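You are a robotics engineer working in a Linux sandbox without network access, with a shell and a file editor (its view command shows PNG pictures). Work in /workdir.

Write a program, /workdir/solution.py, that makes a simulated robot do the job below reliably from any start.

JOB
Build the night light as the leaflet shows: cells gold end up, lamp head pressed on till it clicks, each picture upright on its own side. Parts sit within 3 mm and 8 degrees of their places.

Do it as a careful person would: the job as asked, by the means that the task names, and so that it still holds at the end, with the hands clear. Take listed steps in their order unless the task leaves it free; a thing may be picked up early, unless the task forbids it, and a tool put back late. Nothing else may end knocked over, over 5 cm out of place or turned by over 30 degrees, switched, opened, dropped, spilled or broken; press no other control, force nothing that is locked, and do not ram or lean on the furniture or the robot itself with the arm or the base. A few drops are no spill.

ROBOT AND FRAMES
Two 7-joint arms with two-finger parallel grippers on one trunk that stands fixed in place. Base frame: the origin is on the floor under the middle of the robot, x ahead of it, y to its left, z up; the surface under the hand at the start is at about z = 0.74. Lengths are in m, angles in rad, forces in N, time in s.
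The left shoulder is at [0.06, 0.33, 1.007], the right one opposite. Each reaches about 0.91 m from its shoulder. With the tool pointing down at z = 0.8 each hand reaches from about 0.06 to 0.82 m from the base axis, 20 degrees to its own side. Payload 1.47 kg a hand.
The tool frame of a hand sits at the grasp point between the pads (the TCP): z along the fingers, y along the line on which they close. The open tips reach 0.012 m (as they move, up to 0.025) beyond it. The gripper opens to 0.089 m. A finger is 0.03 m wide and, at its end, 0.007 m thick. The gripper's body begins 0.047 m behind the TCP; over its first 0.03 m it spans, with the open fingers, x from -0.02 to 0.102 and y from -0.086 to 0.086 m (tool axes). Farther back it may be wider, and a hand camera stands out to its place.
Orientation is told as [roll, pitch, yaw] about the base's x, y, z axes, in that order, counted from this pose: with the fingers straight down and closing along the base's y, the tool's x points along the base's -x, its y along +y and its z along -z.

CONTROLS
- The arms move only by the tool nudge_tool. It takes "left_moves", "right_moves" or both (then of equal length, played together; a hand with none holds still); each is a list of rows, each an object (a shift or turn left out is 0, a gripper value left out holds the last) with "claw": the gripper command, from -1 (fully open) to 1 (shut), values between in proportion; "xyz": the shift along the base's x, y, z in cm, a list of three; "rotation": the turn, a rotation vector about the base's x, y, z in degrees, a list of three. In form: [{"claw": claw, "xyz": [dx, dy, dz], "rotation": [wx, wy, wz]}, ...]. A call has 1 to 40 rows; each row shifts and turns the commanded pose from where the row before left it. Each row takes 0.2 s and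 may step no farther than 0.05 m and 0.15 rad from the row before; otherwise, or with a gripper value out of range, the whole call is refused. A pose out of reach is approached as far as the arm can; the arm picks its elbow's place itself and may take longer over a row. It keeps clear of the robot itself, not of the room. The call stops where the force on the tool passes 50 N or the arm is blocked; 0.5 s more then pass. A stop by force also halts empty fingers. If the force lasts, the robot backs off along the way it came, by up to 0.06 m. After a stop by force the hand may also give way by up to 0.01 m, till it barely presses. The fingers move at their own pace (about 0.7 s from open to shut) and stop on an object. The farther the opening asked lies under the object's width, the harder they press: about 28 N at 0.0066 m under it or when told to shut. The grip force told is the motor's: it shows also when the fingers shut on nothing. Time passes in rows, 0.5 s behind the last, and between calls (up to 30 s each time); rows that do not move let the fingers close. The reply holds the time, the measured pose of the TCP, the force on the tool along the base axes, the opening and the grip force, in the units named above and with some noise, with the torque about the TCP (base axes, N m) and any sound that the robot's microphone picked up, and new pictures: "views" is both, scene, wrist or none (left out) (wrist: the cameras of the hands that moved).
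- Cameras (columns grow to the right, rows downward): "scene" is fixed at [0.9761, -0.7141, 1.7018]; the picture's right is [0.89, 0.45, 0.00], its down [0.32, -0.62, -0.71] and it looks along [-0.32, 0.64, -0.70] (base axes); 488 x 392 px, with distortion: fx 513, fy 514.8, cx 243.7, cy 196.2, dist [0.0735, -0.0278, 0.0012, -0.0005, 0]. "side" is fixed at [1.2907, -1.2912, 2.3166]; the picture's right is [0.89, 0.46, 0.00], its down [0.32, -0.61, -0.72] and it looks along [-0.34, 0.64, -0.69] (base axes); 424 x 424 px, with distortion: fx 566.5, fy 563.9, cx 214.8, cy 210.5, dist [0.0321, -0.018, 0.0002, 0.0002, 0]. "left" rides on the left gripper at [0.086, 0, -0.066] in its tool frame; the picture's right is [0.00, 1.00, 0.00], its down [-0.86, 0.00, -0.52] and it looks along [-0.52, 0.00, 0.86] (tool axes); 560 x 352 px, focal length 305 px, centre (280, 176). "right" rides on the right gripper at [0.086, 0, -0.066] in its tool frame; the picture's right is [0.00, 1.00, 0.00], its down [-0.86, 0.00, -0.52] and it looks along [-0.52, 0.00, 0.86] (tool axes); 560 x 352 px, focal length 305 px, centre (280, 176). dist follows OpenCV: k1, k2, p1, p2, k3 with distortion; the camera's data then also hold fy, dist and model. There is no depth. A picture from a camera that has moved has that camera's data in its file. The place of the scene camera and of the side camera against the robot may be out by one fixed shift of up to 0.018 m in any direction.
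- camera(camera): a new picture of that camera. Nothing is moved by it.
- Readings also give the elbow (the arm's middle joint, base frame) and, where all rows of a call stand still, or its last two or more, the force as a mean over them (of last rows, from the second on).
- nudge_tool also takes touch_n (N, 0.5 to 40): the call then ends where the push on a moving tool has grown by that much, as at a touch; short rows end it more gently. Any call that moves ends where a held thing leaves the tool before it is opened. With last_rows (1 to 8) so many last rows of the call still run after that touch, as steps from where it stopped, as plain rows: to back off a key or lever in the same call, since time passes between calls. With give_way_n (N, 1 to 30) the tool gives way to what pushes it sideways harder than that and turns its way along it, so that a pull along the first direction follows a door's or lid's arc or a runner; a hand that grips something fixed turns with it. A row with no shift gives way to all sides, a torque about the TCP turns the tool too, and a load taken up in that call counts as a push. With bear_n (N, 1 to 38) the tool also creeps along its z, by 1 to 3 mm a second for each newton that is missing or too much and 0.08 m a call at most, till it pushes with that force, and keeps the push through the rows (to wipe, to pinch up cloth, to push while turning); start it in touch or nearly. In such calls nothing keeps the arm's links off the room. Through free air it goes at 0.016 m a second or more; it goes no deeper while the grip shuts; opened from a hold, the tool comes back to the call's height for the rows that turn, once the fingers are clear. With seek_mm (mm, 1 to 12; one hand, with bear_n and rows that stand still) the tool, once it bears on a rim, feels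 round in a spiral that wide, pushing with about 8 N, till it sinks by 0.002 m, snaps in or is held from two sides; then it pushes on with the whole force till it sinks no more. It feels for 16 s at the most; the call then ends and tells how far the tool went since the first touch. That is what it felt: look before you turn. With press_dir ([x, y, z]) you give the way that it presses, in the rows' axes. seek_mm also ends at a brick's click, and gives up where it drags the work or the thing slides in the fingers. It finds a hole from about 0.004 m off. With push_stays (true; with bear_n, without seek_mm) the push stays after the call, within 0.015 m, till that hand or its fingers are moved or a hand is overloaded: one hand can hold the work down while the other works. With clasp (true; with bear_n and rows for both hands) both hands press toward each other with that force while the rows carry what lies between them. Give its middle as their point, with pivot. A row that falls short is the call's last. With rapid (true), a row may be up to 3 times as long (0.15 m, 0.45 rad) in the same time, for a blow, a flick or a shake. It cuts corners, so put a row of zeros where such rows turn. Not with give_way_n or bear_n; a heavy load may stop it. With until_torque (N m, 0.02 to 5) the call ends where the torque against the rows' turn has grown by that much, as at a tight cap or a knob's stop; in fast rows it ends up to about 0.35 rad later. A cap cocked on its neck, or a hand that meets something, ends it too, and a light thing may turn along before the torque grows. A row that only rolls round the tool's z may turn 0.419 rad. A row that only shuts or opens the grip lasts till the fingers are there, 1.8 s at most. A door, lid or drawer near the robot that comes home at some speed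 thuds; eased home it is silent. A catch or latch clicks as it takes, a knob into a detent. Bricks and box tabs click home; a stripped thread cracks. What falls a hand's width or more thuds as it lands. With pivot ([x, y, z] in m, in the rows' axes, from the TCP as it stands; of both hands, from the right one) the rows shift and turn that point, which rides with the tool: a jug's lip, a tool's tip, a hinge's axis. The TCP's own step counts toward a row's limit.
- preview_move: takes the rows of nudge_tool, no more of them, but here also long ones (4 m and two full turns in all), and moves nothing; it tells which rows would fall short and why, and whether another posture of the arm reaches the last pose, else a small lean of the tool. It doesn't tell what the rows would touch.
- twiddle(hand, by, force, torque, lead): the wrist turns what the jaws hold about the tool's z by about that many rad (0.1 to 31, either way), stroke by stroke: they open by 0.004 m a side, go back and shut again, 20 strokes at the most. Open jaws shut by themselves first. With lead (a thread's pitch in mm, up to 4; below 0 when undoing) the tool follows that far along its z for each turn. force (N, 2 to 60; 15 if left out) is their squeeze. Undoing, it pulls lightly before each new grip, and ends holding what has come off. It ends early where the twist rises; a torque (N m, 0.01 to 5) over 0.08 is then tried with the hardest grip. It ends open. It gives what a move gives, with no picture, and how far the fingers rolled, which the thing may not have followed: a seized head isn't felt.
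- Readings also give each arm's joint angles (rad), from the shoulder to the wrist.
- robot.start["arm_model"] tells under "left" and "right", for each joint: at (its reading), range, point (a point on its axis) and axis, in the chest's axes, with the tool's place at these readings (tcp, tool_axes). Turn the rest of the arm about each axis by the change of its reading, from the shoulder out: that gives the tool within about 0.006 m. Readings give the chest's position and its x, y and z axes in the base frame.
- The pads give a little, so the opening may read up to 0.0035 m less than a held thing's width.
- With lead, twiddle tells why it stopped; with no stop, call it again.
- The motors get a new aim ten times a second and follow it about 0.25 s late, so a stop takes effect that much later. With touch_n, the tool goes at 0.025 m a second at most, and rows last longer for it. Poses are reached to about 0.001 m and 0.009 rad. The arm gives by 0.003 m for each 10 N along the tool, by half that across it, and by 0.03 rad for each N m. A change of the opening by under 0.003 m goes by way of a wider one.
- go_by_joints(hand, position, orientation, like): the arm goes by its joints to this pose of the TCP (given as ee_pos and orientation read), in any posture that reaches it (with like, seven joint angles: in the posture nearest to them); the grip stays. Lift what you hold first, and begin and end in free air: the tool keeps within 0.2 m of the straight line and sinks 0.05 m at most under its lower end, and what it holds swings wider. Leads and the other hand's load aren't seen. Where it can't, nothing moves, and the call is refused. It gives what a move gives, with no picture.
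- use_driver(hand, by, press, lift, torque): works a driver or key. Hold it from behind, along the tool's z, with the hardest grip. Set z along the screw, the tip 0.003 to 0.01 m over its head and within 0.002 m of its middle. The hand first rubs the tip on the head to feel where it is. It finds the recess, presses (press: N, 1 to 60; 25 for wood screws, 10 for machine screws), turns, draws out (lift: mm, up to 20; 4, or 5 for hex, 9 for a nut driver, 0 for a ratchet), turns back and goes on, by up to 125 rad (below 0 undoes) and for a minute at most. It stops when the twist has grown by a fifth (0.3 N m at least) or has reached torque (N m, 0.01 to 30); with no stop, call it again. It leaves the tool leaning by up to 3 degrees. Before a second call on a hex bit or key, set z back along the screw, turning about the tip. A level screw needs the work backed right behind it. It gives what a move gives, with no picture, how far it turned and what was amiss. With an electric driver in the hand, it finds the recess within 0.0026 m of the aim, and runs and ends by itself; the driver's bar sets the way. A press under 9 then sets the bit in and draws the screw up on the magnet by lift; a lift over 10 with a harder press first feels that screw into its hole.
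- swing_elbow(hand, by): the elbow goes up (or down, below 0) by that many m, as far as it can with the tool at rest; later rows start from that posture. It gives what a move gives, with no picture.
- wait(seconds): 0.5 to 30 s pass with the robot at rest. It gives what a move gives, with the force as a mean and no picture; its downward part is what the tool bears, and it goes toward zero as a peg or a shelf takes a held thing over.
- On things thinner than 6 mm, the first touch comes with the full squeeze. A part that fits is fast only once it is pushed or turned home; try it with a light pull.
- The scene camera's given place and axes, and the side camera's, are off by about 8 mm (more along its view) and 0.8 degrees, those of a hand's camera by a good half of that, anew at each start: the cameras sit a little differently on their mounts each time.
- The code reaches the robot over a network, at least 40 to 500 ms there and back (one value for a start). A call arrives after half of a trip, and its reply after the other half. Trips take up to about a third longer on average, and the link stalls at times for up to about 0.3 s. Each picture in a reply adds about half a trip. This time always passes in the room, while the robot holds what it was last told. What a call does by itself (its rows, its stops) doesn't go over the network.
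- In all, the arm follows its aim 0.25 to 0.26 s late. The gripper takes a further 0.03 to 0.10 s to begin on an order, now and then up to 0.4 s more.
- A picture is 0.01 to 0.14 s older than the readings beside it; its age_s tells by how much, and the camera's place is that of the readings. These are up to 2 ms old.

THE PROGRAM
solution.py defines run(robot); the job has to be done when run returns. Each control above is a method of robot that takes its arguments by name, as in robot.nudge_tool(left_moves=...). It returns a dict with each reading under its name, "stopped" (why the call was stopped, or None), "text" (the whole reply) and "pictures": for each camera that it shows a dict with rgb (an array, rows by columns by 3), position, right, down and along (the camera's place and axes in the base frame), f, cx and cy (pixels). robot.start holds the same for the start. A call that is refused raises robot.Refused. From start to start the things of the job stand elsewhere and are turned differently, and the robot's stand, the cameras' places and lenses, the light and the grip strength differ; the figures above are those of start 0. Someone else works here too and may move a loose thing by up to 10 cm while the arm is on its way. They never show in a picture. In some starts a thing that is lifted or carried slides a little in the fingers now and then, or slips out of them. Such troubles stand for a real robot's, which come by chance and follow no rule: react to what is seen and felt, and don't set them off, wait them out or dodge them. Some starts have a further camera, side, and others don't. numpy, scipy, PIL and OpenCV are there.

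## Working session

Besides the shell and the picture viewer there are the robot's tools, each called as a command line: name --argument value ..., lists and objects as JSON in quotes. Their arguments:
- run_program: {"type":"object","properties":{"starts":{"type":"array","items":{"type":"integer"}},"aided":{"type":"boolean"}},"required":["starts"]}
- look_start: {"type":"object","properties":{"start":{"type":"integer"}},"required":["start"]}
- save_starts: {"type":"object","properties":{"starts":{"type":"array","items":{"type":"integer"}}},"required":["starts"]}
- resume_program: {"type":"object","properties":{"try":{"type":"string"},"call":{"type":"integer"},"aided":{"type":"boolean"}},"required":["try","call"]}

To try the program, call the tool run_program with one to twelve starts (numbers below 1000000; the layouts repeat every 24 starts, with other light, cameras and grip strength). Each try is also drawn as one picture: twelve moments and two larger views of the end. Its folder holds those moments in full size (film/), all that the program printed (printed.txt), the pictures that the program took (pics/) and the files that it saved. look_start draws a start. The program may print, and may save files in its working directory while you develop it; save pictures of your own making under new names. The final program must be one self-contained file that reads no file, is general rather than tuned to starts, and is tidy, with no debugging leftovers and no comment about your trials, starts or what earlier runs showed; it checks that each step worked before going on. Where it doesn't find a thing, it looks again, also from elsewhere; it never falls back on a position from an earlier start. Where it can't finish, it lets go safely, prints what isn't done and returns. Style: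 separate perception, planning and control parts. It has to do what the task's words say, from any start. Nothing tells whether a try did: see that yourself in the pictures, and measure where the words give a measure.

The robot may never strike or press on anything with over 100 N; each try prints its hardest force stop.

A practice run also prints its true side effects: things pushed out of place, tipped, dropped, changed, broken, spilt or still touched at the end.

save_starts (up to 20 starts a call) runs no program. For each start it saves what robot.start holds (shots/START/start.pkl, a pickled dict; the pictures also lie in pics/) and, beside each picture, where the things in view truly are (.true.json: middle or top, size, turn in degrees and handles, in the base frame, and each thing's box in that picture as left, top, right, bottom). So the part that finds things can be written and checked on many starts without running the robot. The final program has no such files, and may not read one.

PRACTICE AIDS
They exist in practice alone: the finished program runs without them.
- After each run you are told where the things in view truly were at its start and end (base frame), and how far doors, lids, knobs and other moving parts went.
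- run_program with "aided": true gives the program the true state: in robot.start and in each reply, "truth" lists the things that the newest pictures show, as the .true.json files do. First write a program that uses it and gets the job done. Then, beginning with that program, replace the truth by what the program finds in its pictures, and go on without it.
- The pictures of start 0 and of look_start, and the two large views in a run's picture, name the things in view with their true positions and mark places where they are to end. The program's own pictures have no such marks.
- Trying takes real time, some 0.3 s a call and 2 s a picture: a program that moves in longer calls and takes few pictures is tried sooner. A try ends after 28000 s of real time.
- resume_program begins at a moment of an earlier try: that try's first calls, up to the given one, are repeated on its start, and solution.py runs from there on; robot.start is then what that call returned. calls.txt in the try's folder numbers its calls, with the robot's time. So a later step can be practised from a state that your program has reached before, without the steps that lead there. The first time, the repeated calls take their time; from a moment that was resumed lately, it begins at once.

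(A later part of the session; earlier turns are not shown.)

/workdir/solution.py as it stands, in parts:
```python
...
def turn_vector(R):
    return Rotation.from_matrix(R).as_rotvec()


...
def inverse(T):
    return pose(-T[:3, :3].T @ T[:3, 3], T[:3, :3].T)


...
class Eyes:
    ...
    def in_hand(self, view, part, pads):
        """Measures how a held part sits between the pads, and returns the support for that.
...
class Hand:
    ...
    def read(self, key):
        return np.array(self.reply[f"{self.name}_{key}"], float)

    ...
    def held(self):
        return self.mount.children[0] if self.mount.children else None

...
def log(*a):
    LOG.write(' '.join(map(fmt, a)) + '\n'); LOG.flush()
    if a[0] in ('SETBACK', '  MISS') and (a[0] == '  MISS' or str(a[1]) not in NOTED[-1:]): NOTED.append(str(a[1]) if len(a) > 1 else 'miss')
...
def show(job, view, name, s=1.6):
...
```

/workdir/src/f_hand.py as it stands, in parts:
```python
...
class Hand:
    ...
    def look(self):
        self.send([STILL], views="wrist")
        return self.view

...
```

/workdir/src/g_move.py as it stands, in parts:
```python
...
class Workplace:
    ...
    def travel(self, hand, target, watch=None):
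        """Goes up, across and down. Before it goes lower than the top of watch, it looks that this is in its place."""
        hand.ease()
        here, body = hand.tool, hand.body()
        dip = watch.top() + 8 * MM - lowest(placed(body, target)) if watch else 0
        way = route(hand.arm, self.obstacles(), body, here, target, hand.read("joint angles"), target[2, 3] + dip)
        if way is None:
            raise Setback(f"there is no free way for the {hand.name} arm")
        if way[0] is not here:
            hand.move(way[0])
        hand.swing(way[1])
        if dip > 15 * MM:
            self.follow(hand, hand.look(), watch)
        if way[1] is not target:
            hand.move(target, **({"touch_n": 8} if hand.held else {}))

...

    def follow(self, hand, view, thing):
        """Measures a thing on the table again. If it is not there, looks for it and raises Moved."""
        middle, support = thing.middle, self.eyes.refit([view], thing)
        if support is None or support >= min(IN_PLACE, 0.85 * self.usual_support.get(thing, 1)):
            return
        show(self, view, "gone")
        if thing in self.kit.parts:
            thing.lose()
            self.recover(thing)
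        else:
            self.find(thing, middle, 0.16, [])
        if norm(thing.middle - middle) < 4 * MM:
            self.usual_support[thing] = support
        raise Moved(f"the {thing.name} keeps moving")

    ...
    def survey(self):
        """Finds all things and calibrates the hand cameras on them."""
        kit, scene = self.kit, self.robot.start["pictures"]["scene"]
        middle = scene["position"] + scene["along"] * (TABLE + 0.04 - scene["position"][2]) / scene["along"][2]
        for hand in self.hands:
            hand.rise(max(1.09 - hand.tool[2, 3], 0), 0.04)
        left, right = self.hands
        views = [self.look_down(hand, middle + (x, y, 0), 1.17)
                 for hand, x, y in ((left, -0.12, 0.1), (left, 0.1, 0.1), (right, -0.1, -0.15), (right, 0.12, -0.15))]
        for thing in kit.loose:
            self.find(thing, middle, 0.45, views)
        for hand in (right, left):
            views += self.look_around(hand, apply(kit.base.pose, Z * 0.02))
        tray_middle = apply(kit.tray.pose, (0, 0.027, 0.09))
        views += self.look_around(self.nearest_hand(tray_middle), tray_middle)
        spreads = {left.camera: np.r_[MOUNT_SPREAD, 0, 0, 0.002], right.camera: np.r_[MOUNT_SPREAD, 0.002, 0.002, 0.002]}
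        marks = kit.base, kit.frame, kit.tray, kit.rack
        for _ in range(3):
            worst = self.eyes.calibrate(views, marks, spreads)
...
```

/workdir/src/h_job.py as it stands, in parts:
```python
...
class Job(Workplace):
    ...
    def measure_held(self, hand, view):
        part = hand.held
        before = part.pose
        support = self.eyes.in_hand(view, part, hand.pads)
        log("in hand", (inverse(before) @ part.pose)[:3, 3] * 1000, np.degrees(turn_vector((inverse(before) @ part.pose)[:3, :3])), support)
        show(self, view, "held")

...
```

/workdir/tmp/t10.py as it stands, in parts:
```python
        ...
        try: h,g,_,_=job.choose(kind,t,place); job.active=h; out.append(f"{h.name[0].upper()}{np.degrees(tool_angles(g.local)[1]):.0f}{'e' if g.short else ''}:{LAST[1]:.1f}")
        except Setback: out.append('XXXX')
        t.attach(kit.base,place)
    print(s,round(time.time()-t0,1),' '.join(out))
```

```bash
cd /workdir && cat src/h_job.py src/i_run.py
```

```text
# ----------------------------------------------------------------------------
# Control: the job
# ----------------------------------------------------------------------------

class Job(Workplace):

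    # Deciding what to do next

    def fit_for(self, part, holder):
        return (FITS if holder is self.kit.base else HOLDER_FITS)[part.kind]

    def stance(self, hand, obstacles, grasp, part, holder, poses, affordable=np.inf):
        """Of the poses on a holder (or on the table) the best to bring a part to with a grasp: its cost and index."""
        if holder is None:
            return best_stance(hand.arm, obstacles, grasp, poses, APPROACH, affordable)
        fit, short = self.fit_for(part, holder), grasp.short * (holder is self.kit.base)
        if short > 0.9 * (fit.entry - fit.safe):
            return np.inf, None
        return best_stance(hand.arm, obstacles, grasp, shifted(holder.pose @ poses, Z * short), fit.hover - short, affordable)

    def times_tried(self, point):
        return sum(norm(point - other) < 0.02 for other in self.tried)

    def remoteness(self, point):
        """How far a point is from where the nearer arm works best."""
        return abs(min(norm((point - hand.arm.shoulder)[:2]) for hand in self.hands) - 0.53)

    def plan(self, part, grasps, goals, best=(np.inf, None)):
        """The cheapest way to bring a part to one of the goals, each a holder, poses on that and a cost.

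        Returns the cost and a Move, or best if none is cheaper.
        """
        obstacles, turns = self.obstacles(part), symmetries(part.shape)
        for grasp, hand in itertools.product(sorted(grasps, key=lambda grasp: grasp.cost), self.hands):
            cost = grasp.cost + 0.08 * (hand is not self.active)
            pick, k = best_stance(hand.arm, obstacles, grasp, part.pose @ turns, APPROACH, best[0] - cost)
            if k is None:
                continue
            cost += pick * (1 + self.times_tried((part.pose @ turns[k] @ grasp.local)[:3, 3]))
            for holder, poses, extra in goals:
                if cost + extra < best[0]:
                    put, n = self.stance(hand, obstacles, grasp, part, holder, poses, best[0] - cost - extra)
                    if cost + put + extra < best[0]:
                        best = cost + put + extra, Move(part, turns[k], hand, grasp, holder, poses[n])
        return best

    def plan_fitting(self, part, place):
        goals = [(self.kit.base, place @ symmetries(part.shape), 0)]
        best = self.plan(part, grasps_for(part.kind), goals)
        if best[0] > BRUSHING and part.parent is None and part.kind in ("post", "panel", "frame"):
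            return self.plan(part, rescue_grasps_for(part.kind), goals, best)
        return best

    def holder_goals(self, part, holders):
        """The vacant places of a part in those holders, as goals."""
        goals = []
        for holder in holders:
            places = [T @ symmetries(part.shape) for owner, T in self.kit.places_of(part)
                      if owner is holder and (part.parent is not holder or norm((T - part.local)[:3, 3]) > MM)]
            goals += [(holder, np.concatenate(places), 0.5 * (holder is not self.kit.base))] if places else []
        return goals

    def outlook(self, part):
        """A function that tells, for poses of a part on the table, what it costs to get it from there into a holder."""
        obstacles, ways = self.obstacles(part), []
        goals = self.holder_goals(part, (self.kit.base, self.kit.tray, self.kit.rack))
        for grasp, hand in itertools.product(grasps_for(part.kind) + rescue_grasps_for(part.kind), self.hands):
            costs = [self.stance(hand, obstacles, grasp, part, holder, poses, NO_OUTLOOK - grasp.cost)[0] + extra
                     for holder, poses, extra in goals]
            ways.append((grasp.cost + min(costs, default=np.inf), hand, grasp))

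        def cost_from(poses):
            best = NO_OUTLOOK
            for cost, hand, grasp in sorted(ways, key=lambda way: way[0]):
                if cost < best:
                    best = min(best, cost + best_stance(hand.arm, obstacles, grasp, poses, APPROACH, best - cost)[0])
            return best

        return cost_from

    def table_goals(self, part, outlook):
        """Poses on the table at which a part can be set down to be gripped anew, as goals."""
        shape, obstacles, goals = part.shape, self.obstacles(part), []
        if part.kind not in ("post", "panel"):
            yaws = np.array([upright(0, 0, 0, yaw) for yaw in np.arange(24) * np.pi / 12])
            for spot in free_spots(obstacles, self.area, norm(shape.surface[:, :2]).max() + 0.02):
                cost = outlook(shifted(yaws, spot)) + 2 * self.remoteness(spot) + self.times_tried(spot)
                goals.append((None, shifted(yaws, spot), cost))
                if part.kind == "roof":     # let go at this slant, it drops on its foot
                    slanted = on_table(shape, pose(rotation=turn(Y * np.radians(55))) @ pose(-shape.middle))
                    goals.append((None, shifted(yaws @ slanted, spot * (1, 1, 0)), cost + 3))
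        for spot in free_spots(obstacles, self.area, 0.04) if part.kind not in ("frame", "roof") else ():
            for heading in np.arange(12) * np.pi / 6:
                flat, tipped = lying_poses(part, spot, heading)
                room = obstacles.clearance(shape.at(flat[0]), 0.04, table=False)
                if room > 0.012:
                    cost = 1 + outlook(flat) + 4 * self.remoteness(spot) + (0.04 - room) / 0.02 + 2 * self.times_tried(spot)
                    goals += [(None, flat, cost)] + [(None, tipped, cost + 2)] * bool(len(tipped))
        return sorted(goals, key=lambda goal: goal[2])

    def plan_stroke(self, part, obstacles, point, shift):
        """The Drag with which shut fingers, pressed on a point of a part, go by that shift; None if no hand can."""
        poses = np.array([upright(*point, yaw) for yaw in np.arange(12) * np.pi / 6])
        for tilt, hand in itertools.product((0, 20, 40), self.hands):
            grasp = Grasp((0, 0, FINGER * np.sin(np.radians(tilt))), 0, 0, 0, 0, tilt)
            for start in poses @ grasp.local:
                stroke = np.array([shifted(start, shift * share) for share in (0, 1, 0.5, 0.25, 0.75)])
                if hand.arm.strain(shifted(stroke, Z * 0.02)).max() < 2 and all(crowding(obstacles, grasp, T) < 3 for T in stroke):
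                    return Drag(part, hand, start, shift)
        return None

    def plan_drag(self, part, outlook):
        """A Drag that brings a lying part to where it can be gripped, or at least towards more room; or None."""
        obstacles, surface, middle = self.obstacles(part), apply(part.pose, part.shape.surface), part.middle
        if part.parent or np.ptp(surface[:, 2]) > 75 * MM:
            return None
        lying = on_table(part.shape, levelled(part.pose, part.shape.middle)) @ symmetries(part.shape)
        options = [(outlook(shifted(lying, shift)) + 25 * self.remoteness(middle + shift) - 100 * room, shift)
                   for shift, room in drag_shifts(part, [thing for thing in self.kit.known() if thing is not part], self.area)]
        for cost, shift in sorted(options, key=lambda option: option[0])[:20]:
            for ahead, aside in ((15, 0), (0, 0), (35, 0), (20, 25), (20, -25), (-20, 0)) * bool(cost < options[0][0] - 0.2):
                point = middle + (ahead * unit(shift) + aside * np.cross(Z, unit(shift))) * MM
                under = surface[norm((surface - point)[:, :2]) < 6 * MM]
                drag = len(under) and self.plan_stroke(part, obstacles, np.r_[point[:2], under[:, 2].max()], shift)
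                if drag:
                    return drag
        return None

    def plan_righting(self, part):
        """For a part that stands askew in its place on the base, the Drag that draws its top back; else None."""
        top = PRESS_POINTS[part.kind] * MM
        for holder, place in self.kit.places_of(part):
            seated, point = holder.pose @ place, apply(part.pose, top)
            near = norm((seated - part.pose)[:3, 3]) < 5 * MM and norm(apply(seated, top) - point) < 18 * MM
            if holder is self.kit.base and near and self.times_tried(point) < 2:
                return self.plan_stroke(part, self.obstacles(part), point, (apply(seated, top) - point) * (1, 1, 0))
        return None

    def plan_detour(self, part, best):
        """For a part that can't well be fitted from where it is: a stopover, or else a drag, or else best."""
        grasps = grasps_for(part.kind) + rescue_grasps_for(part.kind)
        best = self.plan(part, grasps, self.holder_goals(part, (self.kit.tray, self.kit.rack)), best)
        if best[0] < BRUSHING:
            return best
        outlook = self.outlook(part)
        best = self.plan(part, grasps, self.table_goals(part, outlook), best)
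        drag = self.plan_drag(part, outlook) if best[0] > BRUSHING else None
        return (BRUSHING, drag) if drag else best

    def share_out(self, parts):
        """A plan for each part of a step, with the step's places shared out so that all are easy to reach."""
        plans = [[self.plan_fitting(part, T) for holder, T in self.kit.places_of(part) if holder is self.kit.base]
                 or [(np.inf, None)] for part in parts]
        orders = list(itertools.permutations(range(min(map(len, plans))), len(parts))) or [[0] * len(parts)]
        shares = ([own[k] for own, k in zip(plans, order)] for order in orders)
        return min(shares, key=lambda share: sum(min(cost, 50) for cost, _ in share))

    def choose(self, parts, stopover=False):
        """The next move with the parts of a step: the hardest of those that go well, and fallen parts first."""
        for part in parts:
            if not stopover and (drag := self.plan_righting(part)):
                return drag
        plans = [self.plan_detour(part, (cost + BRUSHING * stopover, move)) if cost > BRUSHING or stopover else (cost, move)
                 for part, (cost, move) in zip(parts, self.share_out(parts))]
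        plans = [(cost, move) for cost, move in plans if move]
        if not plans:
            raise Setback(f"no grasp reaches both the {parts[0].name} and its place")
        cost, move = max(plans, key=lambda plan: (plan[0] < BRUSHING, plan[1].part.parent is None, plan[0]))
        log("cost", cost)
        return move

    # Handling a part

    def pick(self, hand, part, grasp):
        tips, up = Z * finger_reach(grasp.width), way_up(part.pose @ grasp.local)
        self.go(hand, shifted(part.pose @ grasp.local, up * APPROACH), watch=part.root)
        hand.set_opening(grasp.opening)
        view = hand.look()
        self.follow(hand, view, part.root)
        show(self, view, "pick")
        target = part.pose @ grasp.local
        hand.trim(shifted(target, up * APPROACH), tips, min(1.2 * MM, (grasp.opening - grasp.width) / 6))
        hand.rise((target - hand.tool)[:3, 3] @ up, up=up, touch_n=4)
        reached = hand.tool[2, 3] < target[2, 3] + 4 * MM
        if reached:
            hand.trim(target, tips, 1.0 * MM)
        if not (reached and hand.grip(part, grasp.width)):
            self.let_go(hand, grasp)
            self.tried.append(target[:3, 3])
            part.lose()
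            raise Setback(f"the fingers missed the {part.name}")
        log("gripped", hand.gap, part.local[:3, 3] * 1000, inverse(grasp.local)[:3, 3] * 1000)
        obstacles, body = self.obstacles(), hand.body()
        lifts = [lift for lift in np.arange(FITS[part.kind].lift, 0.13, 0.015) if hand.arm.strain(shifted(target, up * lift)) < 3]
        free = (lift for lift in lifts if obstacles.clearance(placed(body, shifted(target, up * lift)), table=False) > 3 * MM)
        hand.rise(next(free, FITS[part.kind].lift), up=up)
        self.measure_held(hand, hand.look())

    def measure_held(self, hand, view):
        part = hand.held
        before = part.pose
        support = self.eyes.in_hand(view, part, hand.pads)
        log("in hand", (inverse(before) @ part.pose)[:3, 3] * 1000, np.degrees(turn_vector((inverse(before) @ part.pose)[:3, :3])), support)
        show(self, view, "held")

    def let_go(self, hand, grasp):
        hand.release(grasp.opening)
        hand.rise(APPROACH, 8 * MM, up=way_up(hand.tool))

    def deliver(self, hand, grasp, holder, place):
        """Brings the held part to a place of a holder, or to a pose on the table, and checks that it is there."""
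        part = hand.held
        if holder:
            hand.sounds = ""
            height = self.put(hand, grasp, holder, place)
            if part is self.kit.lamp and "snap" not in hand.sounds:
                self.press_home(part, height)
            self.inspect(hand, part, abs(height) < 4 * MM and hand is self.active)
            return
        self.go(hand, shifted(place @ inverse(part.local), Z * 0.025))
        self.measure_held(hand, hand.look())
        hand.trim(shifted(place @ inverse(part.local), Z * 0.025), part.local[:3, 3], 2 * MM)
        hand.rise(-0.025 - OVERSHOOT, 1.5 * MM, touch_n=2)
        self.let_go(hand, grasp)
        part.pose = place
        self.tried.append(np.r_[part.middle[:2], TABLE])
        self.examine(part)

    def put(self, hand, grasp, holder, place):
        """Brings the held part into a place of a holder and lets go of it. Returns how far it stood too high."""
        part, poses, misses = hand.held, place @ symmetries(hand.held.shape), []
        for _ in range(4):
            _, k = self.stance(hand, self.obstacles(), grasp, part, holder, poses)
            if k is None:
                raise Setback(f"the place of the {part.name} is out of reach")
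            try:
                hover = shifted(holder.pose @ poses[k] @ inverse(part.local), Z * self.fit_for(part, holder).hover)
                self.go(hand, hover, watch=holder)
                while len(misses) < 9:
                    height = self.insert(hand, grasp.short * (holder is self.kit.base), holder, poses[k], misses)
                    if height is not None:
                        self.let_go(hand, grasp)
                        part.attach(holder, poses[k])
                        return height
                break
            except Moved:
                continue
        raise Setback(f"the {part.name} does not go into its place")

    def insert(self, hand, short, holder, place, misses):
        """One try from above, down to short of the seat. Returns how far the part ended over that, or None if it met the rim."""
        part, view = hand.held, hand.look()
        self.follow(hand, view, holder)
        self.measure_held(hand, view)
        fit, seated = self.fit_for(part, holder), holder.pose @ place

        def error():
            return (part.pose - seated)[:3, 3]

        aim = next_aim(misses, fit.play) + Z * fit.hover
        hand.trim(shifted(seated @ inverse(part.local), aim), part.local[:3, 3])
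        log("  aim", aim * 1000, error() * 1000, np.degrees(turn_vector(part.pose[:3, :3] @ seated[:3, :3].T)))
        hand.lower(error()[2], fit.entry, short or -OVERSHOOT, fit.touch)
        log("  down", error() * 1000, hand.push)
        if fit.entry - fit.safe > error()[2] > short + 3 * MM:
            hand.lower(error()[2], fit.entry, short or -OVERSHOOT, fit.force)
            log("  more", error() * 1000, hand.push)
        landed = error()
        if landed[2] < fit.entry - fit.safe and not short:
            hand.ease()
            self.measure_held(hand, hand.look())
            log("  seen", error() * 1000)
        if error()[2] < fit.entry - fit.safe:
            return error()[2] - short
        log("  MISS")
        misses.append(landed)
        hand.rise(fit.hover - error()[2])
        return None

    def inspect(self, hand, part, close_look):
        """Checks that a part sits in its place, and presses it home if it stands too high."""
        holder, place = part.parent, part.local
        views = [hand.look()] if close_look else []
        for _ in range(4):
            part.local = place
            views = views or self.look_around(hand, apply(part.pose, PRESS_POINTS[part.kind] * MM))
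            self.eyes.refit(views, holder)
            height, support = self.eyes.height_in_place(views, part)
            log("placed", height * 1000, support, len(views))
            for view in views[:2]: show(self, view, "after")
            if support > IN_PLACE and height < 2 * MM:
                part.local = place
                return
            if not close_look:
                if support < IN_PLACE:
                    break
                self.press_home(part, height)
            views, close_look = [], False
        part.lose()
        raise Setback(f"the {part.name} does not sit in its place")

    def press_home(self, part, height):
        """Presses on a part with shut fingers."""
        obstacles, point = self.obstacles(part), PRESS_POINTS[part.kind]
        poses = part.pose @ symmetries(part.shape)
        poses = poses[poses[:, 2] @ np.r_[point * MM, 1] > np.max(poses[:, 2] @ np.r_[point * MM, 1]) - MM]
        options = []
        for tilt, heading, hand in itertools.product((0, 12, 24, 35), (0, 90, 180, 270), self.hands):
            grasp = Grasp(point, 0, 0, 0, heading, tilt)
            cost, k = best_stance(hand.arm, obstacles, grasp, poses, 0.02, np.inf)
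            if k is not None:
                options.append((cost + grasp.cost + 0.1 * (hand is not self.active), hand, poses[k] @ grasp.local))
        if not options:
            raise Setback(f"the {part.name} can't be pressed home")
        _, hand, target = min(options, key=lambda option: option[0])
        hand.set_opening(0)
        self.go(hand, shifted(target, Z * 0.02))
        hand.rise(-0.045 - height, 1.5 * MM, touch_n=FITS[part.kind].force + 8)
        hand.rise(0.03)

    def drag(self, part, hand, start, shift):
        """Presses lightly on a part with shut fingers and draws it along."""
        log("== drag", part.name, hand.name, np.degrees(tool_angles(start)), start[:3, 3], shift)
        hand.set_opening(0)
        self.go(hand, shifted(start, Z * 0.025))
        hand.rise(-0.03, 1.5 * MM, touch_n=3)
        count = int(norm(shift) / (2.5 * MM)) + 1
        hand.send([{"xyz": (shift * 100 / count).tolist()}] * count, bear_n=4, press_dir=[0, 0, -1])
        hand.rise(0.03)
        self.tried.append(apply(start, Z * finger_reach(0)))
        part.pose = shifted(part.pose, shift * min(norm(shift) / 0.03, 1))
        self.examine(part)

    def set_aside(self, hand):
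        """Sets the held part down wherever that can be done."""
        part, grasp, obstacles, options = hand.held, hand.grasp, self.obstacles(), []
        goals = self.holder_goals(part, (self.kit.tray, self.kit.rack)) + self.table_goals(part, self.outlook(part))
        for holder, poses, extra in goals:
            cost, k = self.stance(hand, obstacles, grasp, part, holder, poses)
            if k is not None:
                options.append((cost + extra, holder, poses[k]))
        if not options:
            raise Setback(f"there is no place to set the {part.name} down")
        self.deliver(hand, grasp, *min(options, key=lambda option: option[0])[1:])

    # The whole job

    def carry_out(self, move):
        if isinstance(move, Drag):
            self.drag(*move)
            return
        part, turned, hand, grasp, holder, place = move
        log("==", part.name, hand.name, np.degrees(tool_angles(grasp.local)), grasp.width, holder and holder.name, place[:3, 3], place[:3, 2])
        part.pose, hand.grasp = part.pose @ turned, grasp
        self.pick(hand, part, grasp)
        self.deliver(hand, grasp, holder, place)
        truth_log(self, part.name)

    def relieve_knocked(self):
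        """Takes away what has fallen against other parts, and sees whether those have sprung back."""
        for fallen in set(self.knocked.values()):
            if fallen.parent is None:
                self.carry_out(self.choose([fallen], stopover=True))
        while self.knocked:
            part, _ = self.knocked.popitem()
            if part.pose is not None:
                self.examine(part)

    def advance(self):
        """Makes the next move."""
        for hand in self.hands:
            if hand.held:
                self.set_aside(hand)
        lost = [part for part in self.kit.parts if part.pose is None]
        if self.area is None:
            self.survey()
        elif lost:
            self.recover(lost[0])
        elif self.knocked:
            self.relieve_knocked()
        else:
            self.carry_out(self.choose(self.kit.missing()[0]))

    def build(self):
        """Works through the leaflet till it is done or the moves stop bringing it further."""
        fewest, moves = len(self.kit.parts), 0
        while self.kit.missing() or self.knocked:
            left = sum(map(len, self.kit.missing()))
            fewest, moves = min(fewest, left), 1 if left < fewest else moves + 1
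            try:
                self.advance()
            except Setback as setback:
                log("SETBACK", setback)
                if moves >= 22:
                    raise
            if moves > 28:
                raise Setback("the moves bring it no further")

    def clear_hands(self):
        """Sets down what the hands still hold and takes them out of the way."""
        def drop_gently(hand):
            hand.rise(TABLE - hand.tool[2, 3], touch_n=2)
            self.let_go(hand, hand.grasp)

        for hand in sorted(self.hands, key=lambda hand: hand is not self.active):
            for way_out in (self.set_aside, drop_gently):
                with contextlib.suppress(Setback, self.robot.Refused):
                    if hand.held:
                        way_out(hand)
            with contextlib.suppress(Setback, self.robot.Refused):
                self.park(hand)


def run(robot):
    job = Job(robot)
    try:
        job.build()
    except Exception as trouble:
        log(traceback.format_exc())
        print(f"Stopped: {trouble}")
    job.clear_hands()
    missing = [part.name for parts in job.kit.missing() for part in parts]
    print("Not fitted: " + ", ".join(missing) if missing else "The night light is built.")
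```

```bash
cd /workdir && cat tmp/harness.py; echo ------; cat tmp/stress.py; echo ------; cat tmp/stress2.py; echo ------; cat tmp/bench.py; echo -----; cat tmp/dry.py; echo ----; cat tmp/lg.sh
```

```text
# ---- development harness ----
import pickle, time, traceback
np.set_printoptions(precision=2, suppress=True, linewidth=200)
LOG = open('log.txt', 'w'); T0 = time.time(); SHOWN = []
def fmt(a):
    if isinstance(a, (float, np.floating)): return f'{a:.4g}'
    if isinstance(a, (tuple, list)): return '(' + ' '.join(map(fmt, a)) + ')'
    if isinstance(a, np.ndarray) and a.size and np.abs(a).max() < 1.3 and a.shape == (3,): return np.array2string(a, precision=4)
    return str(a)
NOTED = []
def log(*a):
    LOG.write(' '.join(map(fmt, a)) + '\n'); LOG.flush()
    if a[0] in ('SETBACK', '  MISS') and (a[0] == '  MISS' or str(a[1]) not in NOTED[-1:]): NOTED.append(str(a[1]) if len(a) > 1 else 'miss')
_init = View.__init__
def _keep(self, picture, camera, gap, load=()): _init(self, picture, camera, gap, load); self.picture, self.gap = picture, gap
View.__init__ = _keep
STATES = open('states.seq', 'wb')
def show(job, view, name, s=1.6):
    hand = [h for h in job.hands if h.camera is view.camera][0]; T = job.kit.things
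    pickle.dump(dict(name=name, pic=view.picture, err=hand.camera.error.copy(), gap=view.gap, tool=view.tool, hand=hand.name,
        things=[(t.name, t.pose, T.index(t.parent) if t.parent in T else 'hand' if t.parent else None) for t in T]), STATES); STATES.flush()
    im = cv2.resize((255 * (np.clip(view.image[:, :, ::-1], 0, 255) / 255.) ** .65).astype(np.uint8), None, fx=s, fy=s, interpolation=cv2.INTER_CUBIC)
    for t in job.kit.known():
        P, n = job.eyes.edges(view, t, False); sh, st = job.eyes.measure(view, P, n, 2)
        for p, a, b in zip(view.project(P), sh, st): cv2.circle(im, tuple((((p + .5) * s - .5) * 8).round().astype(int).tolist()), 8, (0, 255, 0) if abs(a) < 1.1 and b > .04 else (0, 0, 255), -1, cv2.LINE_AA, 3)
    SHOWN.append(name); cv2.imwrite(f'o{len(SHOWN):03d}_{name}.jpg', im, [cv2.IMWRITE_JPEG_QUALITY, 90]); log('   shown', len(SHOWN), name)
class Spy:
    def __init__(self, robot): self.r = robot; self.start = robot.start; self.Refused = robot.Refused; self.n = 0; self.rec = open('replies.pkl', 'wb'); pickle.dump(('start', {}, robot.start), self.rec)
    def __getattr__(self, k):
        def call(**kw):
            r = getattr(self.r, k)(**kw); self.n += 1; self.last = r
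            pickle.dump((k, kw, r), self.rec); self.rec.flush()
            h = next((h for h in HANDS if h + '_moves' in kw), kw.get('hand'))
            if h and h + '_ee_pos' in r:
                rows = kw.get(h + '_moves', []); d = np.sum([x.get('xyz', [0, 0, 0]) for x in rows] + [[0, 0, 0]], 0) * 10
                o = {a: b for a, b in kw.items() if not a.endswith('_moves')} if k == 'nudge_tool' else f"{k} e{np.round((np.array(r[h + '_ee_pos']) - kw.get('position', 0)) * 1000, 1)} q{np.round(r[h + '_joint angles'], 2)}"
                extra = [l[:110] for l in r['text'].split('\n') if l and not l.startswith(('t:', 'left_', 'right_', 'chest', 'stopped')) and 'joints allow' not in l]
                log(f'      #{self.n} {h[0]} {len(rows)}r', np.round(d, 1), [x['claw'] for x in rows if 'claw' in x] or '', o or '', '->', (np.array(r[h + '_ee_pos']) * 1000).round(1), 'F', np.round(r.get(h + '_mean force', r[h + '_ft_force']), 1), 'g', r[h + '_finger_gap'], (r['stopped'] or '')[:70], 't', r['t'], ' / '.join(extra)[:300] if (r['stopped'] or 'heard' in r['text'] or 'reach' in r['text'] or 'seek_mm' in kw) else '')
            return r
        return call
def truth_log(job, name):
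    log('time', time.time() - T0, job.robot.last['t'])
    for t in job.robot.last.get('truth') or []:
        if name in t['name']: log('   truth', t['name'], np.array(t['centre']), t.get('yaw'), t.get('tilt'), t.get('foot_top_z'))
def save_job(job, tag):
    T = job.kit.things
    pickle.dump(dict(tag=tag, call=job.robot.n, cams=[h.camera.error.copy() for h in job.hands], bias=[h.bias.copy() for h in job.hands], area=job.area,
        active=job.active and job.active.name, things=[(t.name, t.local, T.index(t.parent) if t.parent in T else None, t.last_seen) for t in T]), JOBS); JOBS.flush()
JOBS = open('jobs.seq', 'wb')
_advance = Job.advance
def _adv(job):
    save_job(job, 'step'); log('STEP call', job.robot.n); return _advance(job)
Job.advance = _adv
_run = run
def run(robot):
    import os
    log('cwd', os.getcwd())
    _run(Spy(robot))
    if NOTED: print('; '.join(NOTED)[:400])
------

# ---- deliberate drops, to practise the recovery ----
import zlib
_swing = Hand.swing
PLAN = {}
COUNT = dict(cell=2, lamp=1, post=4, panel=4, frame=1, roof=1)
def _drop_swing(hand, target):
    if not PLAN:
        seed = zlib.crc32(np.array(hand.robot.start['pictures']['scene']['position']).round(3).tobytes())
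        PLAN['rng'] = rng = np.random.default_rng(seed + SALT)
        PLAN['todo'] = {k: int(rng.integers(COUNT[k])) for k in KINDS[rng.integers(len(KINDS))]}
        log('drop plan', PLAN['todo'])
    part, rng = hand.held, PLAN['rng']
    if part and part.kind in PLAN['todo'] and not getattr(part, 'was_carried', False):
        part.was_carried = True
        PLAN['todo'][part.kind] -= 1
        if PLAN['todo'][part.kind] < 0:
            del PLAN['todo'][part.kind]
            q0 = hand.read('joint angles'); q1 = hand.arm.posture(target)[0]; qa = hand.arm.posture(hand.tool)[0]
            P = [hand.arm.tool_at(qa + s * (q1 - qa)) for s in np.linspace(0, 1, 200)]
            way = np.cumsum([0] + [max(norm((B - A)[:3, 3]) / 0.025, norm(turn_vector(B[:3, :3] @ A[:3, :3].T)) / 0.12) for A, B in zip(P, P[1:])])
            P = [P[min(i, 199)] for i in np.searchsorted(way, np.arange(0, way[-1] + 1))]
            rows = [{"xyz": ((B - A)[:3, 3] * 100).tolist(), "rotation": np.degrees(turn_vector(B[:3, :3] @ A[:3, :3].T)).tolist()} for A, B in zip(P, P[1:])]
            k = int(rng.integers(max(len(rows) - 1, 1))); grip, hand.grip_gap = hand.grip_gap, 0
            rows[k]['claw'] = claw_for(grip + 0.012)
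            where = P[k] @ inverse(hand.tool) @ P[0] @ part.local if 0 else P[k] @ part.local
            hand.send(rows[:k + 4]); hand.send([STILL] * 5)
            log('DROP', part.name, k, len(rows), apply(where, part.shape.middle)); NOTED.append('DROP ' + part.kind)
            part.lose(); hand.send([{'claw': 1.0}]); hand.look()
            truth_log_all(hand.robot)
            raise Setback(f'the {part.name} slipped out of the fingers')
    _swing(hand, target)
Hand.swing = _drop_swing
def truth_log_all(robot):
    for t in robot.last.get('truth') or []: log('   truth', t['name'], np.array(t['centre']), t.get('yaw'), t.get('tilt'))
SALT = 0
KINDS = (('lamp', 'panel'), ('post', 'panel'), ('post', 'frame'), ('panel', 'roof'), ('lamp', 'roof', 'frame'))
------

# ---- deliberate drops, to practise the recovery ----
import zlib
_swing = Hand.swing
PLAN = {}
COUNT = dict(cell=2, lamp=1, post=4, panel=4, frame=1, roof=1)
def _drop_swing(hand, target):
    if not PLAN:
        seed = zlib.crc32(np.array(hand.robot.start['pictures']['scene']['position']).round(3).tobytes())
        PLAN['rng'] = rng = np.random.default_rng(seed + SALT)
        PLAN['todo'] = dict(TODO)
        PLAN['fake'] = [FAKES[rng.integers(len(FAKES))], 0]
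        log('drop plan', PLAN['todo'], PLAN['fake'])
    part, rng = hand.held, PLAN['rng']
    if part and part.kind in PLAN['todo'] and not getattr(part, 'was_carried', False):
        part.was_carried = True
        if rng.random() < PLAN['todo'][part.kind]:
            q0 = hand.read('joint angles'); q1 = hand.arm.posture(target)[0]; qa = hand.arm.posture(hand.tool)[0]
            P = [hand.arm.tool_at(qa + s * (q1 - qa)) for s in np.linspace(0, 1, 200)]
            way = np.cumsum([0] + [max(norm((B - A)[:3, 3]) / 0.025, norm(turn_vector(B[:3, :3] @ A[:3, :3].T)) / 0.12) for A, B in zip(P, P[1:])])
            P = [P[min(i, 199)] for i in np.searchsorted(way, np.arange(0, way[-1] + 1))]
            rows = [{"xyz": ((B - A)[:3, 3] * 100).tolist(), "rotation": np.degrees(turn_vector(B[:3, :3] @ A[:3, :3].T)).tolist()} for A, B in zip(P, P[1:])]
            k = int(rng.integers(max(len(rows) - 1, 1))); grip, hand.grip_gap = hand.grip_gap, 0
            rows[k]['claw'] = claw_for(grip + 0.012)
            where = P[k] @ inverse(hand.tool) @ P[0] @ part.local if 0 else P[k] @ part.local
            hand.send(rows[:k + 4]); hand.send([STILL] * 5)
            log('DROP', part.name, k, len(rows), apply(where, part.shape.middle)); NOTED.append('DROP ' + part.kind)
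            part.lose(); hand.send([{'claw': 1.0}]); hand.look()
            truth_log_all(hand.robot)
            raise Setback(f'the {part.name} slipped out of the fingers')
    _swing(hand, target)
Hand.swing = _drop_swing
def truth_log_all(robot):
    for t in robot.last.get('truth') or []: log('   truth', t['name'], np.array(t['centre']), t.get('yaw'), t.get('tilt'))
_travel = Workplace.travel
def _fake_travel(job, hand, target, watch=None):
    if watch and PLAN.get('fake') and watch.name == PLAN['fake'][0] and (PLAN['rng'].random() < 0.4 or watch in job.kit.parts):
        rng, others = PLAN['rng'], job.obstacles(*[t for t, _ in watch.family()])
        for _ in range(200):
            a = rng.random() * 6.28; D = shifted(about(watch.middle, Z * rng.uniform(-.3, .3)), rng.uniform(.03, .1) * np.array([np.cos(a), np.sin(a), 0]))
            if others.clearance(watch.shape.at(D @ watch.pose), table=False) > .01 and hand.arm.strain(D @ target) < 1 and others.clearance(placed(hand.body(), D @ target)) > .01:
                log('FAKE move', watch.name, (D @ watch.pose - watch.pose)[:3, 3]); NOTED.append('FAKE ' + watch.name)
                watch.pose, target, PLAN['fake'] = D @ watch.pose, D @ target, None
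                break
    _travel(job, hand, target, watch)
Workplace.travel = _fake_travel
SALT = 0
TODO = dict(panel=0.75, roof=1)
FAKES = ('base', 'base', 'post holder', 'panel holder', 'lamp', 'top frame')
------
"""multi-step planning on all recorded drop states: bench.py KIND [i mod n] [filter]"""
exec(open('/workdir/tmp/pl.py').read().split("if __name__")[0])
def cases(kind):
    for d in sorted(os.listdir('/workdir/runs')):
        if d<'014' or not os.path.exists(f'/workdir/runs/{d}/jobs.seq'): continue
        JS=seq(f'/workdir/runs/{d}/jobs.seq'); done=set()
        for A,B in zip(JS,JS[1:]):
            for k,(a,b) in enumerate(zip(A['things'],B['things'])):
                if k>3 and a[1] is None and b[1] is not None and b[2] is None and kind in b[0] and k not in done and A['area'] is not None:
                    done.add(k); yield d,B,k
def solve(d,J,k):
    job=load_job(d,J); part=job.kit.things[k]; t0=time.time(); out=[]
    for t in job.kit.parts:
        if t is not part and t.parent is None and t.pose is not None and t.kind in('panel','post'):
            near=[(h,T) for h,T in job.kit.places_of(t) if norm((h.pose@T-t.pose)[:3,3])<.006]
            if near: t.attach(*min(near,key=lambda o:np.abs(o[0].pose@o[1]-t.pose).sum()))
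    head=f"{d}:{J['call']} {part.name} {part.middle} z{part.pose[:3,2].round(1)} y{abs(part.pose[2,1]):.2f}"
    for _ in range(8):
        costs=[]; globals()['log']=lambda *a: costs.append(a[1]) if a[0]=='cost' else 0
        try: m=job.choose([part])
        except Setback as e: out.append('STUCK'); break
        if isinstance(m,Drag):
            out.append(f'drag{(m.shift[:2]*1000).round()}'); T=shifted(part.pose,m.shift); F=on_table(part.shape,levelled(T,part.shape.middle))
            job.tried.append(apply(m.start,Z*.025))
            part.pose=F if within(apply(F,part.shape.surface),solids_of(t for t in job.kit.known() if t is not part)).sum()<10 else T
        else:
            out.append(f"{'table' if m.holder is None else m.holder.name.split()[0]}:{costs[-1]:.0f}")
            if m.holder: part.attach(m.holder,m.place)
            else:
                part.pose=m.place; job.tried.append(np.r_[part.middle[:2],TABLE])
                if part.kind=='panel' and abs(m.place[2,1])<.9:
                    up=m.place[:3,1]*np.sign(m.place[2,1]); low=apply(m.place,part.shape.surface); low=low[low[:,2]<TABLE+.002].mean(0)
                    part.pose=on_table(part.shape,about(low,unit(np.cross(up,Z))*np.arccos(up[2]))@m.place)
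                if part.kind=='roof': part.pose=upright(*part.middle[:2],TABLE,0)
            if m.holder is job.kit.base: break
    else: out.append('LOOP')
    print(head,'|',' '.join(out),'%.0fs'%(time.time()-t0),flush=True)
if __name__=='__main__':
    i,n=map(int,sys.argv[2:4]) if len(sys.argv)>3 else (0,1)
    for j,c in enumerate(cases(sys.argv[1])):
        if j%n==i and (len(sys.argv)<5 or any(f in f"{c[0]}:{c[1]['call']}" for f in sys.argv[4:])): solve(*c)
-----
"""kinematic dry run of the whole job with ideal arms and no vision"""
import sys,pickle,glob,time,copy
sys.path.insert(0,'/workdir/tmp')
exec(open('/workdir/tmp/dev.py').read())
for f in sorted(glob.glob('/workdir/src/[g-z]_*.py')): exec(compile(open(f).read(),f,'exec'))
OUT=[]
def log(*a):
    if a[0]=='cost': OUT.append('%.1f'%a[1])
    if a[0]=='==': OUT[-1]=f"{a[1][:2]}{a[2][0].upper()}{a[3][1]:.0f}{'e' if a[4]>.08 else ''}:"+OUT[-1]
    if a[0]=='SETBACK': OUT.append('<<%s>>'%a[1])
def show(*a): pass
def truth_log(*a): pass
class Mock:
    Refused=KeyError
    def __init__(s,n):
        s.start=pickle.load(open(f'/workdir/shots/{n}/start.pkl','rb')); s.state={k:v for k,v in s.start.items() if k!='pictures'}; s.arms={h:Arm(s.start,h) for h in HANDS}; s.job=None; s.calls=0; s.looks=0
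    def get(s,h):
        r,t,y=s.state[h+'_orientation']; return pose(s.state[h+'_ee_pos'],tool_rotation(y,t,r))
    def set(s,h,T):
        s.state[h+'_ee_pos']=T[:3,3]; s.state[h+'_orientation']=tool_angles(T); s.state[h+'_joint angles']=s.arms[h].posture(T)[0]
        if s.arms[h].posture(T)[1]<.002: OUT.append('<<reach %.0f>>'%(s.arms[h].posture(T)[1]*1000))
    def nudge_tool(s,**kw):
        h='left' if 'left_moves' in kw else 'right'; T=s.get(h); s.calls+=1; s.looks+='views' in kw
        hand=s.job.hands[HANDS.index(h)]
        for r in kw[h+'_moves']:
            T=pose(T[:3,3]+np.array(r.get('xyz',[0,0,0]))/100,turn(np.radians(r.get('rotation',[0.,0,0])))@T[:3,:3])
            if 'claw' in r: s.state[h+'_finger_gap']=max(.0445*(1-r['claw']),s.width if r['claw']==1 else 0)
        if 'touch_n' in kw and hand.held and sum(r['xyz'][2] for r in kw[h+'_moves'])<0 and 'rotation' not in r and s.short==0: T=shifted(T,Z*OVERSHOOT)
        s.set(h,T); return dict(s.state,stopped=None)
    def go_by_joints(s,hand,position,orientation,like):
        s.calls+=1; r,t,y=orientation; s.set(hand,pose(position,tool_rotation(y,t,r))); return dict(s.state,stopped=None)
def dry(n,change=None):
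    OUT.clear(); rb=Mock(n); job=rb.job=Job(rb); kit=job.kit; truth=truth_poses(n); E=job.eyes
    if change: change(truth)
    def search(views,thing,c,r):
        thing.pose=([truth[k] for k in truth if getattr(kit,k) is thing]+[upright(3,3,TABLE)])[0]; return 1
    def sort(views):
        P=list(kit.panels.values()); kit.panels=dict(moon=P[0],star=P[1],cat=P[2],cloud=P[3])
        for k,p in kit.panels.items(): p.name=k+' panel'
        OUT.append('views%d/%d'%tuple(sum(v.camera is h.camera for v in views) for h in job.hands))
    E.search=search; E.fit=E.locate=E.find_tab=E.find_grooves=lambda *a,**k:None; E.sort_panels=sort
    E.support=lambda *a:(1,100); E.refit=E.confidence=E.in_hand=E.calibrate=lambda *a:1; E.height_in_place=lambda *a:(0,1)
    pick=job.pick
    def p2(hand,part,grasp): rb.width=grasp.width; rb.short=grasp.short; pick(hand,part,grasp)
    job.pick=p2; t0=time.time()
    try: job.build()
    except Setback as e: OUT.append('FAIL')
    out=[o for i,o in enumerate(OUT) if i==0 or o!=OUT[i-1] or o[0]!='<']
    print(n,'%.0fs'%(time.time()-t0),rb.calls,rb.looks,' '.join(out),flush=True)
if __name__=='__main__':
    for n in sys.argv[1:]: dry(int(n))
----
#!/bin/bash
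# lg.sh RUN FROM_PATTERN N [extra pattern]: the main lines of a log
grep -v "^      #" runs/$1/log.txt | sed -n "/$2/,\$p" | grep -E "^(DROP|FAKE|SETBACK|examined|settled|==|placed|gripped|search|  MISS|other.* 0\.[0-4]${4:+|$4})" | uniq | head -$3 | cut -c1-140
```

```bash
cd /workdir && cat > tmp/clean.py <<'EOF'
"""makes the final solution.py from src/ without the development lines"""
import glob, re, ast
text = ''.join(open(f).read() for f in sorted(glob.glob('/workdir/src/[a-z]_*.py')))
keep = []
for line in text.split('\n'):
    s = line.strip()
    if re.match(r'(log|show|truth_log)\(', s) or re.match(r'for view in .*: show\(', s) or s.endswith('# dev'):
        continue
    keep.append(line)
text = '\n'.join(keep)
text = re.sub(r'\n+\n# -{70,}\n# ([A-Z].*)\n# -{70,}\n+(?=(class |def |@))', lambda m: '\n\n\n# ' + '-' * 76 + '\n# ' + m.group(1) + '\n# ' + '-' * 76 + '\n\n', text)
text = re.sub(r'\n+\n# -{70,}\n# ([A-Z].*)\n# -{70,}\n+', lambda m: '\n\n\n# ' + '-' * 76 + '\n# ' + m.group(1) + '\n# ' + '-' * 76 + '\n\n', text)
ast.parse(text)
open('/workdir/solution.py', 'w').write(text)
print(len(text.split('\n')), 'lines; longest', max(map(len, text.split('\n'))))
EOF
python3 -c "import pyflakes" 2>&1; python3 -c "import pycodestyle" 2>&1; python3 -c "import flake8" 2>&1; python3 -c "import pylint" 2>&1
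(timeout 560 python3 tmp/dry.py 0 2 7 13 15 19 > tmp/o1.txt 2>&1 &) ; timeout 560 python3 tmp/dry.py 20 21 22 23 5 9 > tmp/o2.txt 2>&1; sleep 5; cat tmp/o1.txt tmp/o2.txt
```

```text
Traceback (most recent call last):
  File "<string>", line 1, in <module>
    import pyflakes
ModuleNotFoundError: No module named 'pyflakes'
Traceback (most recent call last):
  File "<string>", line 1, in <module>
    import pycodestyle
ModuleNotFoundError: No module named 'pycodestyle'
Traceback (most recent call last):
  File "<string>", line 1, in <module>
    import flake8
ModuleNotFoundError: No module named 'flake8'
Traceback (most recent call last):
  File "<string>", line 1, in <module>
    import pylint
ModuleNotFoundError: No module named 'pylint'
0 27s 263 84 views8/5 ceL-12:0.2 ceR-0:0.6 laR-0:0.0 poL-0:0.1 poL-0:0.0 poL-0:0.0 poL-0:0.0 clR30e:1.5 stL24:0.6 caL24:1.0 moR12:0.3 toR-0:0.0 roR-0:0.0
2 25s 263 85 views8/5 ceL-12:0.2 ceL-12:0.5 laL-0:0.0 poL-0:0.1 poL-0:0.1 poL-0:0.0 poL-0:0.0 clL24:0.7 stR12:0.2 caR24:0.7 moR-0:0.0 toR-0:0.0 roR-0:0.0
7 23s 264 85 views8/5 ceL-12:0.3 ceL-0:0.6 laL-0:0.0 poL-0:0.0 poL-0:0.0 poL-0:0.0 poL-0:0.0 clR-0:0.2 stR-0:0.1 caR-0:0.1 moR-0:0.1 toR-0:0.0 roR-0:0.0
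13 21s 256 83 views8/3 ceL24:1.2 ceL-0:0.8 laL-0:0.0 poL-12:0.2 poL-0:0.1 poL-0:0.1 poL-0:0.0 stL-0:0.1 clL-0:0.0 moL-0:0.1 caL-0:0.0 toL-0:0.3 roL-0:0.0
15 24s 258 83 views8/5 ceL-12:0.3 ceL-0:0.5 laR-0:0.1 poR12:0.2 poR12:0.1 poR-0:0.1 poR-0:0.0 clR30e:1.8 stR24:0.8 caR22e:1.0 moR12:0.2 toR-0:0.0 roR-0:0.0
19 22s 253 82 views8/5 ceL-12:0.3 ceL-0:0.5 laR-0:0.1 poR12:0.1 poR-0:0.1 poR12:0.1 poR-0:0.0 clR30e:2.4 stR12e:1.0 caR22e:1.3 moR12:0.2 toR-0:0.0 roR-0:0.0
20 25s 255 82 views8/5 ceL-12:0.3 ceL-0:0.5 laR-0:0.1 poL24:0.7 poR-0:0.1 poL-0:0.1 poL-0:0.0 clR27e:1.6 stR12e:0.9 caR22e:1.1 moR12:0.2 toR-0:0.0 roR-0:0.0
21 28s 256 82 views8/5 ceL-12:0.3 ceL-0:0.5 laR-0:0.1 poR12:0.1 poL-0:0.1 poR-0:0.2 poR-0:0.0 clR27e:1.6 stR12e:0.8 caR22e:1.1 moR-0:0.2 toR-0:0.0 roR-0:0.0
22 24s 254 82 views8/5 ceL-12:0.2 ceL-0:0.5 laL-0:0.0 poL-0:0.1 poL-0:0.1 poL-0:0.1 poL-0:0.1 clR22e:1.1 stR12e:0.8 caR12e:0.8 moR-0:0.1 toR-0:0.0 roR-0:0.0
23 24s 261 83 views6/5 ceL-12:0.4 ceL-0:0.5 laL-0:0.0 poL24:0.6 poL12:0.2 poL12:0.1 poL-0:0.0 clR24:0.7 stR12:0.2 caR-0:0.1 moR-0:0.1 toR-0:0.1 roR-0:0.0
5 22s 263 85 views8/5 ceL-12:0.2 ceL-12:0.5 laL-0:0.0 poL-0:0.1 poL-0:0.1 poL-0:0.0 poL-0:0.0 clL24:0.5 stL12:0.2 caL12:0.3 moR-0:0.1 toR-0:0.0 roR-0:0.0
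9 24s 265 85 views8/5 ceL-12:0.3 ceR-0:0.6 laR-0:0.1 poL-0:0.1 poL-0:0.0 poL-0:0.0 poL-0:0.0 clL24:0.7 stL24:0.6 caL24:0.8 moR12:0.3 toR-0:0.0 roR-0:0.0
```

```bash
cd /workdir && python3 - <<'EOF'
import re
p='src/h_job.py'; s=open(p).read()
old='''    def measure_held(self, hand, view):
        part = hand.held
        before = part.pose
        support = self.eyes.in_hand(view, part, hand.pads)
        log("in hand", (inverse(before) @ part.pose)[:3, 3] * 1000, np.degrees(turn_vector((inverse(before) @ part.pose)[:3, :3])), support)
        show(self, view, "held")
'''
new='''    def measure_held(self, hand, view):
        before = hand.held.pose  # dev
        self.eyes.in_hand(view, hand.held, hand.pads)
        log("in hand", (inverse(before) @ hand.held.pose)[:3, 3] * 1000, np.degrees(turn_vector((inverse(before) @ hand.held.pose)[:3, :3])), self.eyes.support([view], hand.held))
        show(self, view, "held")
'''
assert old in s; s=s.replace(old,new); open(p,'w').write(s)
EOF
cat > tmp/unused.py <<'EOF'
import ast,sys,re,builtins
src=open('/workdir/solution.py').read(); tree=ast.parse(src)
names={}
for n in ast.walk(tree):
    if isinstance(n,ast.Name) and isinstance(n.ctx,ast.Load): names[n.id]=names.get(n.id,0)+1
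    if isinstance(n,ast.Attribute) and isinstance(n.ctx,ast.Load): names[n.attr]=names.get(n.attr,0)+1
defined=set(dir(builtins))
for n in ast.walk(tree):
    if isinstance(n,(ast.FunctionDef,ast.ClassDef)):
        defined.add(n.name)
        if n.name not in names and not n.name.startswith('__') and n.name!='run': print('unused def',n.name,n.lineno)
    if isinstance(n,ast.Name) and isinstance(n.ctx,ast.Store):
        defined.add(n.id)
    if isinstance(n,ast.Attribute) and isinstance(n.ctx,ast.Store) and n.attr not in names: print('unused attr',n.attr,n.lineno)
    if isinstance(n,ast.arg): defined.add(n.arg)
    if isinstance(n,ast.alias):
        defined.add(n.asname or n.name)
        if (n.asname or n.name) not in names: print('unused import',n.name)
    if isinstance(n,ast.ExceptHandler) and n.name: defined.add(n.name)
for n in tree.body:
    if isinstance(n,ast.Assign):
        for t in ast.walk(n.targets[0]):
            if isinstance(t,ast.Name) and t.id not in names: print('unused global',t.id)
for f in ast.walk(tree):
    if isinstance(f,ast.FunctionDef):
        loads={n.id for n in ast.walk(f) if isinstance(n,ast.Name) and isinstance(n.ctx,ast.Load)}
        for n in ast.walk(f):
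            v=n.id if isinstance(n,ast.Name) and isinstance(n.ctx,ast.Store) else n.arg if isinstance(n,ast.arg) else n.name if isinstance(n,ast.ExceptHandler) else None
            if v and v not in loads and v not in('_','self'): print('unused local',f.name,v,n.lineno)
for n in ast.walk(tree):
    if isinstance(n,ast.Name) and isinstance(n.ctx,ast.Load) and n.id not in defined: print('undefined',n.id,n.lineno)
print('long lines',sum(len(l)>120 for l in src.split('\n')))
EOF
python3 tmp/clean.py && python3 tmp/unused.py
```

```text
Traceback (most recent call last):
  File "/workdir/tmp/clean.py", line 13, in <module>
    ast.parse(text)
    ~~~~~~~~~^^^^^^
IndentationError: expected an indented block after 'for' statement on line 1840
```

```bash
cd /workdir && python3 - <<'EOF'
p='src/g_move.py'; s=open(p).read()
old='''        for thing in kit.loose:
            log("found"'''
new='''        for thing in kit.loose:  # dev
            log("found"'''
assert old in s; s=s.replace(old,new); open(p,'w').write(s)
EOF
python3 tmp/clean.py && python3 tmp/unused.py; awk 'length>120' solution.py | wc -l; grep -n "log\b\|show" solution.py | grep -v '"""' | head -20
```

```text
2249 lines; longest 140
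unused local follow hand 1750
unused local build setback 2219
long lines 37
37
511:# Mean and spread of log(G), log(R/G) and log(B/G), each against the table's.
563:        log = np.log(cv2.GaussianBlur(self.image, (0, 0), 0.8) + 4)
564:        tints = np.dstack([log[..., 1], log[..., 0] - log[..., 1], log[..., 2] - log[..., 1]])
727:    # What the pictures show there
1000:        total, weight = 0.3 * np.log(0.1), 0.3
1006:            total, weight = total + lookup(telling * np.log(likeness + 0.04), pixels), weight + lookup(telling, pixels)
```

```bash
cd /workdir && python3 - <<'EOF'
p='src/g_move.py'; s=open(p).read()
s=s.replace('def follow(self, hand, view, thing):','def follow(self, view, thing):').replace('self.follow(hand, hand.look(), watch)','self.follow(hand.look(), watch)')
open(p,'w').write(s)
p='src/h_job.py'; s=open(p).read()
s=s.replace('self.follow(hand, view,','self.follow(view,')
s=s.replace('''            except Setback as setback:
                log("SETBACK", setback)
''','''            except Setback:
                log("SETBACK", sys.exc_info()[1])
''')
open(p,'w').write(s)
p='tmp/harness.py'; s=open(p).read()
s=s.replace('import pickle, time, traceback','import pickle, sys, time, traceback'); open(p,'w').write(s)
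EOF
grep -n "follow(" src/*.py tmp/stress*.py tmp/harness.py; cp -r src src_v4
./build.sh tmp/harness.py
nohup python3 tmp/bench.py panel 0 1 018_start130 018_start131 018_start132 > tmp/o1.txt 2>&1 &
nohup python3 tmp/bench.py panel 0 1 018_start133 018_start134 018_start135 018_start136 > tmp/o2.txt 2>&1 &
```

```text
src/g_move.py:58:            self.follow(hand.look(), watch)
src/g_move.py:111:    def follow(self, view, thing):
src/h_job.py:180:        self.follow(view, part.root)
src/h_job.py:253:        self.follow(view, holder)
2338 solution.py
```

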